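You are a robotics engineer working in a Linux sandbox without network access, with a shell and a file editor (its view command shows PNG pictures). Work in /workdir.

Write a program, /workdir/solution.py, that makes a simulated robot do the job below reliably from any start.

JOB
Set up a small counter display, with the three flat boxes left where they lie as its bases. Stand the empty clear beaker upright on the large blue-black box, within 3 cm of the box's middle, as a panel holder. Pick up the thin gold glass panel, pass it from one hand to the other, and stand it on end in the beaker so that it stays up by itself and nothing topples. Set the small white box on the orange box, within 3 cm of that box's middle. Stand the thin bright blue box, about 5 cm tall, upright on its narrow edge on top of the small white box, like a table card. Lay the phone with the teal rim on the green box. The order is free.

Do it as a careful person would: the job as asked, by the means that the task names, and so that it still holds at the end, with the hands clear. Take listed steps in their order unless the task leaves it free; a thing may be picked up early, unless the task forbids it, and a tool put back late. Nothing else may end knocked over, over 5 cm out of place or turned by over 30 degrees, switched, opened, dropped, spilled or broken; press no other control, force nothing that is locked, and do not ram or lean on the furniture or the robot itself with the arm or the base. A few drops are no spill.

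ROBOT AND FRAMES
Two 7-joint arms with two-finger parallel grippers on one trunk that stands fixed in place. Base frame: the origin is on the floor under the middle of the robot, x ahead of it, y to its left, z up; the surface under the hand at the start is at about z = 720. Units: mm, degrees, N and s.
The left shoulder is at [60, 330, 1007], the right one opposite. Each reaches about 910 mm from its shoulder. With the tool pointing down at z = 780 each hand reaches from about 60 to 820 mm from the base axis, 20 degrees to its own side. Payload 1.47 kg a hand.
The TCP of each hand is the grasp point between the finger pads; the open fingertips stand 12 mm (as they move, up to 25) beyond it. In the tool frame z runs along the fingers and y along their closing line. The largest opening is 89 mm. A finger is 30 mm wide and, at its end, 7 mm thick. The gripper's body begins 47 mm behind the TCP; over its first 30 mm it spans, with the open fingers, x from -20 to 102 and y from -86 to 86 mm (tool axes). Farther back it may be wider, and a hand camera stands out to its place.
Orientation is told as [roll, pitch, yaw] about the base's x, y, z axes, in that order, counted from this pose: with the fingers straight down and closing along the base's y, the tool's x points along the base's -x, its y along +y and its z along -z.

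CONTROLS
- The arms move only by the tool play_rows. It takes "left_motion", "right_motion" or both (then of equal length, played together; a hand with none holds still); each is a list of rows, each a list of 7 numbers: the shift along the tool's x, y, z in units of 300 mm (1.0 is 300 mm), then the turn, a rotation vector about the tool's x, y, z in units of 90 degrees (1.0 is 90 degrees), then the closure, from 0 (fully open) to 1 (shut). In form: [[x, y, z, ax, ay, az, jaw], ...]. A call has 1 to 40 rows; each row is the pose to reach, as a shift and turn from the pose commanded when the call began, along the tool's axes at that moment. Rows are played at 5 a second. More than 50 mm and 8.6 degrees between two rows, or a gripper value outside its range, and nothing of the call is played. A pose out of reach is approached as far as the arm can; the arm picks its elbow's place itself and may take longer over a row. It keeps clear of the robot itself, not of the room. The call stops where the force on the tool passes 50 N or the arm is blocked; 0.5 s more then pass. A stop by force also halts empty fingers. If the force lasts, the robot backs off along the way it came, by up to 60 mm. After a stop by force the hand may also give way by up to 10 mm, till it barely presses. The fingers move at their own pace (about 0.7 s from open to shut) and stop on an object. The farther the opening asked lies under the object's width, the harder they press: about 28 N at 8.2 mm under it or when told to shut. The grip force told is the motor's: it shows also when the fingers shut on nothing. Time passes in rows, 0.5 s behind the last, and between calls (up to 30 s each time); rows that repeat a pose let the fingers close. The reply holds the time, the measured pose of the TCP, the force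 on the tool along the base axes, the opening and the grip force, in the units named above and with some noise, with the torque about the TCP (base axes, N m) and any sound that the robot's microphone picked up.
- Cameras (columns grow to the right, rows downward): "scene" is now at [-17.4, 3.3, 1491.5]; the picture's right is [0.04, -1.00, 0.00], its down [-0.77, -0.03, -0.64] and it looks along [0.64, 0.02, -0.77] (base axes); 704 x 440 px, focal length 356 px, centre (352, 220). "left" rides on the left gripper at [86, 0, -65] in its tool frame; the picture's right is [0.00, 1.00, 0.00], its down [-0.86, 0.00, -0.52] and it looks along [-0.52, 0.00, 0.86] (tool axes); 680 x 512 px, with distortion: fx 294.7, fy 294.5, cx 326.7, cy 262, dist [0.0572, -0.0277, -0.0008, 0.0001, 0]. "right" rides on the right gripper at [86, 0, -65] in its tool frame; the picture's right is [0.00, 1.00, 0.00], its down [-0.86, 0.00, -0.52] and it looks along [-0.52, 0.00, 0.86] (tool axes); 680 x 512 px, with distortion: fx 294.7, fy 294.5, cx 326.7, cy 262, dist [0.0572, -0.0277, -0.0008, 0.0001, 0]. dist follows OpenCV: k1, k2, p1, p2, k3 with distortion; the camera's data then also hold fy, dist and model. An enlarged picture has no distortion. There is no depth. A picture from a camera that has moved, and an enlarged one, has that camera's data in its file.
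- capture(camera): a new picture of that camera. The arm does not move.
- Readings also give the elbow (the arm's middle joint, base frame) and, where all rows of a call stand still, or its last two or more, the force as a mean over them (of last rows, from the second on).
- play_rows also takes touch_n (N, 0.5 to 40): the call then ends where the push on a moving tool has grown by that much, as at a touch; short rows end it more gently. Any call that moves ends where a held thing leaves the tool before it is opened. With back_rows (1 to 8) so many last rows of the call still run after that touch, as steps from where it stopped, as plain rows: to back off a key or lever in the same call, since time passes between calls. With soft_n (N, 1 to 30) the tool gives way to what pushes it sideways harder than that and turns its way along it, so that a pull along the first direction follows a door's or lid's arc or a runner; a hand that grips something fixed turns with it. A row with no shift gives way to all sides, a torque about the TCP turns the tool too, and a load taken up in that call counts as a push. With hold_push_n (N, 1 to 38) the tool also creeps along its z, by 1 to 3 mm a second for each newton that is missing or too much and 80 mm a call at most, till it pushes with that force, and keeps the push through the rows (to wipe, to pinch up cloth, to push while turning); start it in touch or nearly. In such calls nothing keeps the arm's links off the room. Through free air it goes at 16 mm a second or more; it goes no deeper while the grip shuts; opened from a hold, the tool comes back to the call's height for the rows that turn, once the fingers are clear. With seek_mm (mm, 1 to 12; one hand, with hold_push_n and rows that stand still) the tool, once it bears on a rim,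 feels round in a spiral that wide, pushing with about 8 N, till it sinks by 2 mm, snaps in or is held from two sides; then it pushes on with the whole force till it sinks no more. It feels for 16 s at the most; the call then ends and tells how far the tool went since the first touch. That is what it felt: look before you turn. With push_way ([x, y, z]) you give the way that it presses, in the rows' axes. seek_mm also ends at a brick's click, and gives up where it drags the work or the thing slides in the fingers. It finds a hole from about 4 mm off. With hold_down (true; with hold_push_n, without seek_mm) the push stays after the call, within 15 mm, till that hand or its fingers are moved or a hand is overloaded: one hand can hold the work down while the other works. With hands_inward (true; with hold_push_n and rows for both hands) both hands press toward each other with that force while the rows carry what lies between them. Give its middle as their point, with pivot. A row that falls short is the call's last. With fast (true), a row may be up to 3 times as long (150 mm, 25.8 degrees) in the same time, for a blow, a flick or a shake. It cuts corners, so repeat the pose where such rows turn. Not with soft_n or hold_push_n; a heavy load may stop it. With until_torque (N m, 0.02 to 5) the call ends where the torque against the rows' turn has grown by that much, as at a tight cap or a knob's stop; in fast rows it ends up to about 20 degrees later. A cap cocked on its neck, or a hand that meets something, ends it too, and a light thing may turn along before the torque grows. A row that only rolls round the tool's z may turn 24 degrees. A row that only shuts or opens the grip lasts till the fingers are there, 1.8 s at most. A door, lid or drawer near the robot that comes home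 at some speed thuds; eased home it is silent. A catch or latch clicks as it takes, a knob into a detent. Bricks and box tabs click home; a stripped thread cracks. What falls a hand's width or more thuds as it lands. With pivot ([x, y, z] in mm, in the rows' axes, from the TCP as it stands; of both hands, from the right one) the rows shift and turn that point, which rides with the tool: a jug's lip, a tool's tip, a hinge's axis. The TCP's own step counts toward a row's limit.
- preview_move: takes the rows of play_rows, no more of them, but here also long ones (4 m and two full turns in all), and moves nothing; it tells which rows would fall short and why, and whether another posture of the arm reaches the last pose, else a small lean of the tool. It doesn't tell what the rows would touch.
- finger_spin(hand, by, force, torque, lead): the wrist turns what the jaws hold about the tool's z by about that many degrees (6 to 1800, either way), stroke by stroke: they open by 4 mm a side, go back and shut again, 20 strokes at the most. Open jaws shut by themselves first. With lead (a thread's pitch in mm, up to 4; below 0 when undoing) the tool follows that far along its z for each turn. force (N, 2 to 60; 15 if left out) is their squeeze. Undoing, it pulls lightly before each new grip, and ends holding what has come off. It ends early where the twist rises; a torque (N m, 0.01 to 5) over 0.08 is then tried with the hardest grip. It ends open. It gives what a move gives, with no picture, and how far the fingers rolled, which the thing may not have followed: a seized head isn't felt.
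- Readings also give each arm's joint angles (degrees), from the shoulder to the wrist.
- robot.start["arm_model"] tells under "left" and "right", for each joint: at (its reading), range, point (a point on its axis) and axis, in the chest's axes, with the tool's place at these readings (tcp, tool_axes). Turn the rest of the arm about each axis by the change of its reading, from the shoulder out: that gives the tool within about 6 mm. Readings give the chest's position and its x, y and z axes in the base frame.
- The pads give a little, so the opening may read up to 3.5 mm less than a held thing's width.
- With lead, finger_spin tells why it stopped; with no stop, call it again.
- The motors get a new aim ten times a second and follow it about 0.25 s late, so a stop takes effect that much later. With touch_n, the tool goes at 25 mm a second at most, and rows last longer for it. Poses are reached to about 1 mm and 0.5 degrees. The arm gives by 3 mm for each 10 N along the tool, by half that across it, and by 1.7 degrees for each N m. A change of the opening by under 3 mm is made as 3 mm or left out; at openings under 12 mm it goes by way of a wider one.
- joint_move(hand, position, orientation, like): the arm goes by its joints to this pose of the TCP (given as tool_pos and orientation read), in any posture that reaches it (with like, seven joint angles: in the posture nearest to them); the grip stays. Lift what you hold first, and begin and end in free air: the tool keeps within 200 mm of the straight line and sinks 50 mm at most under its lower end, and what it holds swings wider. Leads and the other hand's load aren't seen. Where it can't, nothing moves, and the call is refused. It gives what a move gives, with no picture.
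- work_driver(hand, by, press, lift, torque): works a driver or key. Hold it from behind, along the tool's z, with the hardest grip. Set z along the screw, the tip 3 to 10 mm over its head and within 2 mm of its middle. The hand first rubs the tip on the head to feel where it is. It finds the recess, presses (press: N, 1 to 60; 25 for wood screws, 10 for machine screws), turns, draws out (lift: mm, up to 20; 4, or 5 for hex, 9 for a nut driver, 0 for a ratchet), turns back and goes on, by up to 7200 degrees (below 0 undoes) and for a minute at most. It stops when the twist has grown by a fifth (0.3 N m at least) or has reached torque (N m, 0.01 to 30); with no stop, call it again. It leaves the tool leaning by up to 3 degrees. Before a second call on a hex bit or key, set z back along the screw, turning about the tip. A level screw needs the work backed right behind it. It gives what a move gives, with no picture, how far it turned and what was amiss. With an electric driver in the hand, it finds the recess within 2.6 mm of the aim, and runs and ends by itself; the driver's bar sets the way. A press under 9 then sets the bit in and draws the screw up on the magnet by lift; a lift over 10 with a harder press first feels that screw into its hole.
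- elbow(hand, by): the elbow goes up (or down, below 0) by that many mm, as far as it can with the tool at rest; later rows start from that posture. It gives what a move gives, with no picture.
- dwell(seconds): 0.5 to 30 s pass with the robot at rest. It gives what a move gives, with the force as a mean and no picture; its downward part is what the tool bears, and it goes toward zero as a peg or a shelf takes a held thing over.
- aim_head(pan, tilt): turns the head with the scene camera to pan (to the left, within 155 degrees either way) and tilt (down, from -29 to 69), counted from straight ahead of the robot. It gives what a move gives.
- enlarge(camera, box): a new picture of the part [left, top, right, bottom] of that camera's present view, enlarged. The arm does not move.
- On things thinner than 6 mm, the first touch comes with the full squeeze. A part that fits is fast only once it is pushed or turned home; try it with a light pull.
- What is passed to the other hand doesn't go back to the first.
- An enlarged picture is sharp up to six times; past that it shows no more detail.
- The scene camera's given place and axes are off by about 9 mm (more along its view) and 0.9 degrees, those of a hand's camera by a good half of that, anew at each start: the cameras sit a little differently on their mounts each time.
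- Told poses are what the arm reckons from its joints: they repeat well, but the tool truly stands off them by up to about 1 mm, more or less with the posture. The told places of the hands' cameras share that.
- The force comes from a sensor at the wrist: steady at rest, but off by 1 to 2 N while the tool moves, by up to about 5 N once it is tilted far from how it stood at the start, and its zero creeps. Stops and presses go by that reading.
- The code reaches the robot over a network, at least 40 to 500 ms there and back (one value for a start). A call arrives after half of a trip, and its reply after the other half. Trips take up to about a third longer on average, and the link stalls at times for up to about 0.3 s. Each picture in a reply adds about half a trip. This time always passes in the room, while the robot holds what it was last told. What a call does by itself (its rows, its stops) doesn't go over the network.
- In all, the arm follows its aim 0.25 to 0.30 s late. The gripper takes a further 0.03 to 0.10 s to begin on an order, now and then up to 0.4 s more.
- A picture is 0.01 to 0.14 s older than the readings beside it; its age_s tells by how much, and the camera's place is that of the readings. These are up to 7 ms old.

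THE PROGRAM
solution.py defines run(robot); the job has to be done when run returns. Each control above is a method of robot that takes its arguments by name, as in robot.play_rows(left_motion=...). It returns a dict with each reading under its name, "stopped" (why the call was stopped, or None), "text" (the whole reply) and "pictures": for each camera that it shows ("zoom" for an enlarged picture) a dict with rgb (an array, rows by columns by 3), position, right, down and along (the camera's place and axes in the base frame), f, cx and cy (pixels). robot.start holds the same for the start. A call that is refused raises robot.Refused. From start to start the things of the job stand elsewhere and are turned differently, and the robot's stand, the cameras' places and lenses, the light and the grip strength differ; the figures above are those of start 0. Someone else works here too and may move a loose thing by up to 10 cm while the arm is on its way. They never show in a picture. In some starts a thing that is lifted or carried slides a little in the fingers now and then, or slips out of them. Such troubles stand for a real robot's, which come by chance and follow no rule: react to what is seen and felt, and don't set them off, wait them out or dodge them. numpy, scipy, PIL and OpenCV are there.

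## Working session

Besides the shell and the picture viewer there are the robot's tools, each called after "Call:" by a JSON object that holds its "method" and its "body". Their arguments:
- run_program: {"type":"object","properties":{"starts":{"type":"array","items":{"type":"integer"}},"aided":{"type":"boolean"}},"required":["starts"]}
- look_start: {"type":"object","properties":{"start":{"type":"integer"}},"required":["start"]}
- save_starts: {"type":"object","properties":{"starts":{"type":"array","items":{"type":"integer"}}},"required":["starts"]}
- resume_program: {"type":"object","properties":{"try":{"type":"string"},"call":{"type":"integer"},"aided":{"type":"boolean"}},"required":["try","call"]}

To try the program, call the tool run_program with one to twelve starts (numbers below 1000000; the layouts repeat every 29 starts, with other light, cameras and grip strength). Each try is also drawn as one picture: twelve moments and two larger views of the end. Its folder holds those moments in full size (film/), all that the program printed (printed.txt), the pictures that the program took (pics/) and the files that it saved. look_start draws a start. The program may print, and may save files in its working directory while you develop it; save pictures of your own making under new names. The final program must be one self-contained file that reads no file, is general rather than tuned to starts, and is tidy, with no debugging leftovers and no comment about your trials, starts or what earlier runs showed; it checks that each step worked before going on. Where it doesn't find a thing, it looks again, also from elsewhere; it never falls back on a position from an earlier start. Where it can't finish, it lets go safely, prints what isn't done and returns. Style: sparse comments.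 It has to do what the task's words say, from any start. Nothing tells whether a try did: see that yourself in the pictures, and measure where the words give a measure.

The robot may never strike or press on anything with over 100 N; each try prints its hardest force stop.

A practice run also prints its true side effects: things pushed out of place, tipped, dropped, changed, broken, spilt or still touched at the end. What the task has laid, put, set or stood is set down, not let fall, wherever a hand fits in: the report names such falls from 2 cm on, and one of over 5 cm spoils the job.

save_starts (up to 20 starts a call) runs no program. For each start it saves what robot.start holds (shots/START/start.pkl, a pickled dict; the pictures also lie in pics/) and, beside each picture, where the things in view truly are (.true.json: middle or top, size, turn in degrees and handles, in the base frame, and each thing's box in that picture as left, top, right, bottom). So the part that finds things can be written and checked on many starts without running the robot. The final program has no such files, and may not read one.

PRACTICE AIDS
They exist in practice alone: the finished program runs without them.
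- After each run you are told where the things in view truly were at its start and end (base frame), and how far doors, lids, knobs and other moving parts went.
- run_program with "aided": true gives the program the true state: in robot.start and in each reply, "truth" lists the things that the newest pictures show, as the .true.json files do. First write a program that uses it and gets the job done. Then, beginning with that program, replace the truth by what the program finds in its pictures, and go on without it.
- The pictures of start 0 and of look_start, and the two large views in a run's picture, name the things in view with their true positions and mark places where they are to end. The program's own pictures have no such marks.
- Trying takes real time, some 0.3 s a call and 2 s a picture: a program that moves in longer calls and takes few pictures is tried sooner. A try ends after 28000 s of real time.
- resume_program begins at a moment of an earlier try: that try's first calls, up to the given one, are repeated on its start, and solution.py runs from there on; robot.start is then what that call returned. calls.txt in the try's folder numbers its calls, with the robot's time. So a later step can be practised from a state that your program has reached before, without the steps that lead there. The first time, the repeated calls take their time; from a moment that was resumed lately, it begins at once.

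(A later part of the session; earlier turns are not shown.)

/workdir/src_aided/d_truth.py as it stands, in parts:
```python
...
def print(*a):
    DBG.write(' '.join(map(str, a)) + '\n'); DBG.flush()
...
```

```bash
cd /workdir; python3 - <<'E'
import json,glob
import numpy as np
for n in range(29):
    d={}
    for f in glob.glob(f'shots/{n}/pics/*.true.json'):
        for t in json.load(open(f))['things']: d[t['name']]=t
    print(n,*[f"{k.split()[0][:5]} {d[k]['centre'][0]:.0f},{d[k]['centre'][1]:.0f},{d[k]['yaw']:.0f}" if k in d else f"{k[:5]} ?" for k in ("screen box","back cover box","battery box","wipes box","blue flux box","teal phone","gold glass back","clear water beaker")],sep=' | ')
E
```

```text
0 | scree 503,10,-29 | back 433,334,25 | batte 514,-360,20 | wipes 650,269,-74 | blue 604,388,-52 | teal 735,63,-99 | gold 730,-50,90 | clear 490,-150,90
1 | scree 427,106,-126 | back 548,354,-168 | batte 475,-327,-143 | wipes 693,253,-42 | blue 752,438,-22 | teal 701,114,-76 | gold 730,0,90 | clear 490,-100,90
2 | scree 506,92,-5 | back 466,325,-9 | batte 484,-303,-132 | wipes 703,278,86 | blue 694,353,140 | teal 734,124,-70 | gold 780,-50,90 | clear 540,-150,90
3 | scree 315,63,-15 | back 395,284,145 | batte 436,-374,-124 | wipes 574,235,143 | blue 623,334,104 | teal 684,136,178 | gold 630,-100,90 | clear 390,-200,90
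4 | scree 495,16,153 | back 526,301,-28 | batte 518,-399,-113 | wipes 748,209,161 | blue 753,341,-108 | teal 704,78,112 | gold 730,-50,90 | clear 490,-150,90
5 | scree 498,2,59 | back 522,327,-143 | batte 487,-316,-61 | wipes 651,281,6 | blue 703,373,-66 | teal 619,168,92 | gold 780,-50,90 | clear 540,-150,90
6 | scree 552,125,-89 | back 591,407,-158 | batte 488,-236,-150 | wipes 805,322,152 | blue 735,448,82 | teal 733,172,36 | gold 780,0,90 | clear 540,-100,90
7 | scree 573,64,-34 | back 557,361,-174 | batte 519,-333,-171 | wipes 724,221,-80 | blue 670,397,-27 | teal 809,98,18 | gold 780,-50,90 | clear 540,-150,90
8 | scree 485,97,49 | back 468,308,138 | batte 557,-302,-99 | wipes 713,284,-119 | blue 640,346,1 | teal 742,93,-14 | gold 780,-50,90 | clear 540,-150,90
9 | scree 560,41,-22 | back 554,262,135 | batte 518,-372,-125 | wipes 822,222,90 | blue 732,354,-17 | teal 753,97,142 | gold 780,-100,90 | clear 540,-200,90
10 | scree 540,-75,143 | back 486,150,-174 | batte 570,-375,-103 | wipes 700,115,-94 | blue 713,318,84 | teal 721,-19,164 | gold 780,-150,90 | clear 540,-250,90
11 | scree 453,83,-49 | back 500,350,90 | batte 447,-282,47 | wipes 529,236,-126 | blue 663,374,-59 | teal 706,189,-95 | gold 730,0,90 | clear 490,-100,90
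12 | scree 521,14,-159 | back 520,330,43 | batte 443,-360,117 | wipes 754,220,-160 | blue 728,410,99 | teal 577,174,88 | gold 730,-50,90 | clear 490,-150,90
13 | scree 593,174,0 | back 449,326,172 | batte 473,-225,-160 | wipes 700,290,90 | blue 613,376,73 | teal 735,208,92 | gold 780,0,90 | clear 540,-100,90
14 | scree 441,135,-65 | back 435,302,-86 | batte 462,-293,-59 | wipes 690,186,-5 | blue 619,384,-164 | teal 675,54,-98 | gold 730,-50,90 | clear 490,-150,90
15 | scree 513,34,161 | back 557,329,119 | batte 458,-294,82 | wipes 741,194,122 | blue 773,411,-177 | teal 559,193,-88 | gold 780,-50,90 | clear 540,-150,90
16 | scree 479,69,-1 | back 469,281,-176 | batte 587,-350,103 | wipes 614,196,49 | blue 610,306,86 | teal 659,-69,-171 | gold 780,-50,90 | clear 540,-150,90
17 | scree 509,7,62 | back 479,232,60 | batte 528,-256,84 | wipes 632,193,-123 | blue 582,388,-139 | teal 734,252,-17 | gold 780,-50,90 | clear 540,-150,90
18 | scree 421,-15,-81 | back 458,194,-54 | batte 477,-378,98 | wipes 643,148,107 | blue 592,355,-44 | teal 723,288,-152 | gold 730,-100,90 | clear 490,-200,90
19 | scree 482,25,-171 | back 550,274,149 | batte 608,-411,-73 | wipes 687,193,-6 | blue 684,321,-28 | teal 653,-22,-94 | gold 780,-50,90 | clear 540,-150,90
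20 | scree 533,21,119 | back 469,250,-91 | batte 501,-287,-24 | wipes 602,165,-33 | blue 627,334,64 | teal 784,219,-167 | gold 780,-50,90 | clear 540,-150,90
21 | scree 361,18,-169 | back 348,265,-169 | batte 455,-295,-111 | wipes 498,249,-67 | blue 533,335,126 | teal 700,185,-91 | gold 680,-50,90 | clear 440,-150,90
22 | scree 561,-21,105 | back 457,284,-133 | batte 437,-342,-80 | wipes 729,211,119 | blue 711,305,178 | teal 645,249,-1 | gold 730,-50,90 | clear 490,-150,90
23 | scree 331,-16,-172 | back 414,280,-177 | batte 406,-394,153 | wipes 563,210,32 | blue 551,339,-71 | teal 680,59,-175 | gold 630,-100,90 | clear 390,-200,90
24 | scree 421,67,-38 | back 413,310,26 | batte 439,-332,-86 | wipes 602,182,-30 | blue 686,332,-73 | teal 782,185,-19 | gold 730,-50,90 | clear 490,-150,90
25 | scree 441,108,-88 | back 484,275,-56 | batte 475,-258,80 | wipes 749,208,64 | blue 693,363,115 | teal 624,61,11 | gold 730,-50,90 | clear 490,-150,90
26 | scree 484,6,135 | back 510,264,39 | batte 540,-394,57 | wipes 720,127,-169 | blue 681,335,-84 | teal 642,59,1 | gold 780,-50,90 | clear 540,-150,90
27 | scree 504,-7,-14 | back 495,222,-23 | batte 495,-420,65 | wipes 773,187,9 | blue 669,323,-47 | teal 639,73,-11 | gold 780,-100,90 | clear 540,-200,90
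28 | scree 479,-58,97 | back 513,217,-97 | batte 492,-353,109 | wipes 650,190,90 | blue 658,345,108 | teal 756,67,148 | gold 730,-100,90 | clear 490,-200,90
```

```bash
cd /workdir; for r in runs/008_start0 runs/012*; do echo "== $r"; grep -E "gauge|handover|\] in |over beaker|left panel|TROUBLE|pick " $r/dbg.txt | cut -c1-200; done; cat runs/012_start3/calls.txt | head -30
```

```text
== runs/008_start0
[47] pick beaker left cost 0.0 own 0.0
   truth over beaker clear water beaker ([503.0, 10.0, 852.0], -29.0, 0) [794.0, 910.0]
[75] pick panel right cost 2.2 own 0.8
[93] handover 3.428849561253842 [[1.0, 0.0, 0.0, 420.0], [0.0, 0.87, -0.5, -150.0], [0.0, 0.5, 0.87, 880.0]]
   truth over beaker gold glass back ([504.0, 10.0, 968.0], -76.0, 90) [894.0, 1043.0]
   truth over beaker gold glass back ([504.0, 9.0, 968.0], -74.0, 90) [894.0, 1043.0]
[123] over beaker left [504.3, 9.7, 1034.9] [-0.2, -0.3, 90.2] gap 70.7 grip 28.3 F [0.1, -0.1, -0.7] M [0.02, 0.01, -0.01] span 546 roll -54/-38.6 sw 28  
[126] in False left 99.6 left [504.9, 10.5, 999.6] [-0.1, -0.3, 90.2] gap 70.7 grip 27.8 F [0.1, -0.2, -0.3] M [0.03, 0.01, 0.0] span 529 roll -54/-37.5 sw 28  
[129] in False left 59.6 left [504.4, 10.2, 959.6] [-0.1, -0.3, 90.2] gap 70.7 grip 28.1 F [0.1, 0.1, -0.4] M [-0.01, 0.0, 0.0] span 512 roll -54/-36.4 sw 28  
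[131] in False left 25.5 left [504.8, 10.5, 925.5] [-0.1, -0.2, 89.8] gap 70.7 grip 27.7 F [0.2, 0.0, 0.0] M [-0.04, -0.04, 0.01] span 500 roll -54/-33.6 sw 32  
[132] in True left 23.3 left [504.7, 10.3, 923.3] [-0.2, -0.3, 89.7] gap 70.7 grip 27.7 F [0.4, 0.1, 0.7] M [0.02, 0.04, 0.0] span 499 roll -54/-33.4 sw 32 stopped in row 3 (left hand): the force on t
   truth left panel clear water beaker ([504.0, 11.0, 813.0], -26.0, 0) [755.0, 870.0]
   truth left panel gold glass back ([504.0, 10.0, 857.0], -77.0, 91) [782.0, 931.0]
[136] pick phone right cost 5.6 own 5.0
[146] TROUBLE the right arm stopped: stopped in row 4 (right hand): the arm was blocked (hand on something outside); the commanded pose is now the measured one
[149] pick white box left cost 0.2 own 0.2
[178] pick blue box left cost 0.2 own 0.2
== runs/012_start17
[53] pick beaker right cost 0.0 own 0.0
   truth over beaker clear water beaker ([508.0, 7.0, 852.0], 62.0, 0) [795.0, 910.0]
   truth over beaker clear water beaker ([508.0, 7.0, 853.0], 62.0, 0) [795.0, 910.0]
[88] gauge [78.8, 78.0, 77.6, 78.8] widest 10.635004823284277
[92] pick phone left cost 1.8 own 0.8
[119] TROUBLE the left arm stopped: fell short
== runs/012_start3
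[54] pick beaker left cost 0.0 own 0.0
   truth over beaker clear water beaker ([315.0, 62.0, 852.0], -15.0, 1) [794.0, 910.0]
[93] gauge [78.8, 78.0, 77.6, 78.8] widest 10.877861966141403
[97] pick phone left cost 6.4 own 1.6
[115] TROUBLE the left arm stopped: stopped in row 5 (left hand): the held thing left the tool; the commanded pose is now the measured one
[122] pick phone left cost 6.4 own 1.6
[161] pick white box left cost 0.5 own 0.2
[187] pick blue box left cost 0.7 own 0.0
[209] pick panel right cost 0.5 own 0.5
[230] handover 2.34314575050762 [[1.0, 0.0, 0.0, 480.0], [0.0, 0.71, -0.71, -75.0], [0.0, 0.71, 0.71, 880.0]]
   truth over beaker gold glass back ([319.0, 63.0, 967.0], -157.0, 93) [893.0, 1042.0]
[263] over beaker left [314.7, 61.5, 1034.6] [0.0, 0.2, 23.8] gap 70.9 grip 26.3 F [-0.1, 0.0, -0.6] M [0.0, -0.02, 0.01] span 403 roll -110/-101.5 sw 11  
[267] in True left 103.7 left [313.8, 60.2, 1003.2] [-0.4, 0.4, 23.3] gap 70.9 grip 26.7 F [-0.2, -0.1, -0.2] M [0.03, -0.02, 0.01] span 381 roll -110/-101.5 sw 12 stopped in row 12 (left hand): the f
   truth left panel clear water beaker ([317.0, 60.0, 813.0], -15.0, 0) [755.0, 870.0]
   truth left panel gold glass back ([317.0, 61.0, 856.0], 88.0, 90) [781.0, 930.0]
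== runs/012_start38
[57] pick beaker right cost 0.0 own 0.0
   truth over beaker clear water beaker ([560.0, 41.0, 851.0], -18.0, 0) [793.0, 908.0]
   truth over beaker clear water beaker ([560.0, 41.0, 850.0], -18.0, 0) [793.0, 908.0]
[98] gauge [78.9, 79.2, 78.3, 77.1] widest 6.960694084438096
[102] pick phone right cost 9.9 own 2.6
[139] pick white box left cost 2.5 own 0.8
[175] pick blue box left cost 0.0 own 0.0
[208] pick panel right cost 7.8 own 4.7
[232] handover 4.0041113957362775 [[1.0, 0.0, 0.0, 480.0], [0.0, 0.87, -0.5, -75.0], [0.0, 0.5, 0.87, 880.0]]
   truth over beaker gold glass back ([561.0, 41.0, 967.0], 87.0, 90) [892.0, 1043.0]
   truth over beaker gold glass back ([561.0, 41.0, 967.0], 86.0, 90) [892.0, 1043.0]
[268] over beaker left [561.1, 42.1, 1035.1] [0.0, 0.0, 19.8] gap 71.3 grip 22.1 F [0.3, -0.2, 0.1] M [0.05, 0.06, 0.0] span 572 roll -130/-136.3 sw -12  
[272] in False left 100.4 left [561.0, 41.7, 1000.6] [0.5, -0.2, 19.8] gap 71.3 grip 21.9 F [0.1, 0.0, 0.0] M [0.04, 0.04, 0.0] span 558 roll -130/-136.2 sw -12  
[278] in False left 29.7 left [560.5, 41.7, 929.9] [0.1, 0.1, 19.8] gap 71.3 grip 21.7 F [0.3, -0.4, 0.2] M [0.07, 0.04, 0.01] span 530 roll -130/-137.1 sw -11  
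[280] in True left 24.1 left [561.0, 41.8, 924.3] [0.1, 0.0, 19.8] gap 71.3 grip 21.8 F [0.3, -0.2, 0.8] M [0.11, 0.05, 0.0] span 529 roll -130/-137.9 sw -12 stopped in row 8 (left hand): the force on
   truth left panel gold glass back ([561.0, 41.0, 857.0], 78.0, 89) [782.0, 932.0]
== runs/012_start6
[48] pick beaker left cost 0.0 own 0.0
   truth over beaker clear water beaker ([553.0, 125.0, 853.0], -89.0, 0) [795.0, 911.0]
[86] gauge [78.7, 78.7, 77.6, 78.1] widest 13.957715443126588
[89] pick phone left cost 1.7 own 0.9
[117] pick white box left cost 1.3 own 0.8
[142] pick blue box left cost 0.2 own 0.0
[166] pick panel right cost 10.6 own 7.2
[183] handover 5.029163604065216 [[0.94, 0.33, -0.09, 540.0], [-0.34, 0.91, -0.24, -150.0], [0.0, 0.26, 0.97, 880.0]]
   truth over beaker gold glass back ([551.0, 124.0, 968.0], -22.0, 90) [892.0, 1044.0]
   truth over beaker gold glass back ([551.0, 124.0, 968.0], -9.0, 90) [892.0, 1044.0]
[218] over beaker left [553.4, 123.7, 1034.9] [-0.5, -0.3, -101.2] gap 71.7 grip 27.7 F [-0.1, 0.1, -0.4] M [-0.01, -0.02, 0.0] span 537 roll 101/101.5 sw 0  
[221] in False left 100.0 left [552.9, 122.8, 999.6] [-0.2, 0.3, -101.2] gap 71.7 grip 27.1 F [-0.2, -0.2, -0.5] M [0.03, -0.04, 0.01] span 519 roll 102/102.0 sw 0  
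[226] in False left 29.5 left [553.1, 123.3, 929.1] [-0.1, 0.4, -101.2] gap 71.7 grip 28.0 F [0.1, 0.1, -0.5] M [-0.02, -0.06, 0.01] span 490 roll 102/102.1 sw 0  
[228] in True left 24.7 left [553.5, 123.0, 924.3] [0.1, 0.2, -101.2] gap 71.1 grip 28.1 F [0.2, 0.0, 0.8] M [-0.02, -0.03, 0.0] span 487 roll 102/102.0 sw 0 stopped in row 8 (left hand): the force on
   truth left panel clear water beaker ([549.0, 124.0, 813.0], -89.0, 0) [755.0, 870.0]
   truth left panel gold glass back ([550.0, 124.0, 857.0], -21.0, 90) [782.0, 932.0]
== runs/012_start7
[51] pick beaker right cost 0.0 own 0.0
   truth over beaker clear water beaker ([574.0, 64.0, 853.0], -34.0, 0) [795.0, 911.0]
[88] gauge [78.7, 78.7, 78.0, 78.0] widest 18.100523603294718
[92] pick phone left cost 8.7 own 3.7
[118] TROUBLE the left arm stopped: fell short
== runs/012_start8
[55] pick beaker right cost 0.0 own 0.0
   truth over beaker clear water beaker ([485.0, 96.0, 851.0], 49.0, 0) [794.0, 909.0]
[92] gauge [78.9, 78.9, 77.9, 77.9] widest 24.457142857142856
[95] pick phone left cost 9.2 own 6.1
[132] pick phone right cost 0.2 own 0.2
[170] pick white box left cost 0.9 own 0.2
[204] pick blue box left cost 0.2 own 0.2
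[236] pick panel right cost 8.5 own 5.3
[256] handover 4.505314652914051 [[1.0, 0.0, 0.0, 480.0], [0.0, 0.87, -0.5, 0.0], [0.0, 0.5, 0.87, 880.0]]
   truth over beaker gold glass back ([486.0, 97.0, 968.0], -174.0, 91) [893.0, 1043.0]
   truth over beaker gold glass back ([485.0, 96.0, 968.0], -162.0, 90) [894.0, 1043.0]
[288] over beaker left [484.4, 96.6, 1034.5] [-0.2, 0.2, 37.5] gap 71.0 grip 25.6 F [-0.3, -0.3, -0.4] M [0.03, -0.05, 0.0] span 491 roll -114/-114.4 sw -1  
[293] in False left 99.3 left [485.2, 96.8, 998.4] [-0.3, 0.2, 37.0] gap 71.0 grip 26.2 F [-0.1, -0.2, -0.3] M [0.02, -0.01, 0.01] span 472 roll -115/-115.5 sw -1  
[298] in False left 29.6 left [485.2, 97.3, 928.7] [-0.5, -0.1, 37.5] gap 71.0 grip 25.7 F [-0.4, -0.3, -0.6] M [0.0, -0.02, 0.0] span 440 roll -114/-116.7 sw -4  
[300] in True left 24.0 left [485.1, 96.4, 923.1] [-0.5, -0.2, 37.5] gap 71.0 grip 26.1 F [-0.3, 0.0, 0.0] M [-0.02, -0.05, 0.01] span 438 roll -114/-116.8 sw -4 stopped in row 8 (left hand): the forc
   truth left panel gold glass back ([486.0, 96.0, 857.0], -173.0, 91) [782.0, 932.0]
1 1.3 s aim_head
2 5.2 s play_rows
3 7.0 s play_rows
4 7.3 s capture
5 11.3 s play_rows
6 11.5 s capture
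7 15.5 s play_rows
8 16.9 s elbow
9 17.2 s capture
10 21.2 s play_rows
11 21.4 s capture
12 27.0 s play_rows
13 28.5 s play_rows
14 30.6 s elbow
15 36.2 s play_rows
16 37.9 s play_rows
17 38.1 s capture
18 42.1 s play_rows
19 42.3 s capture
20 46.3 s play_rows
21 46.5 s capture
22 50.5 s play_rows
23 50.7 s capture
24 54.4 s play_rows
25 54.6 s capture
26 55.0 s enlarge
27 60.9 s play_rows
28 61.2 s capture
29 62.6 s play_rows
30 65.4 s play_rows
```

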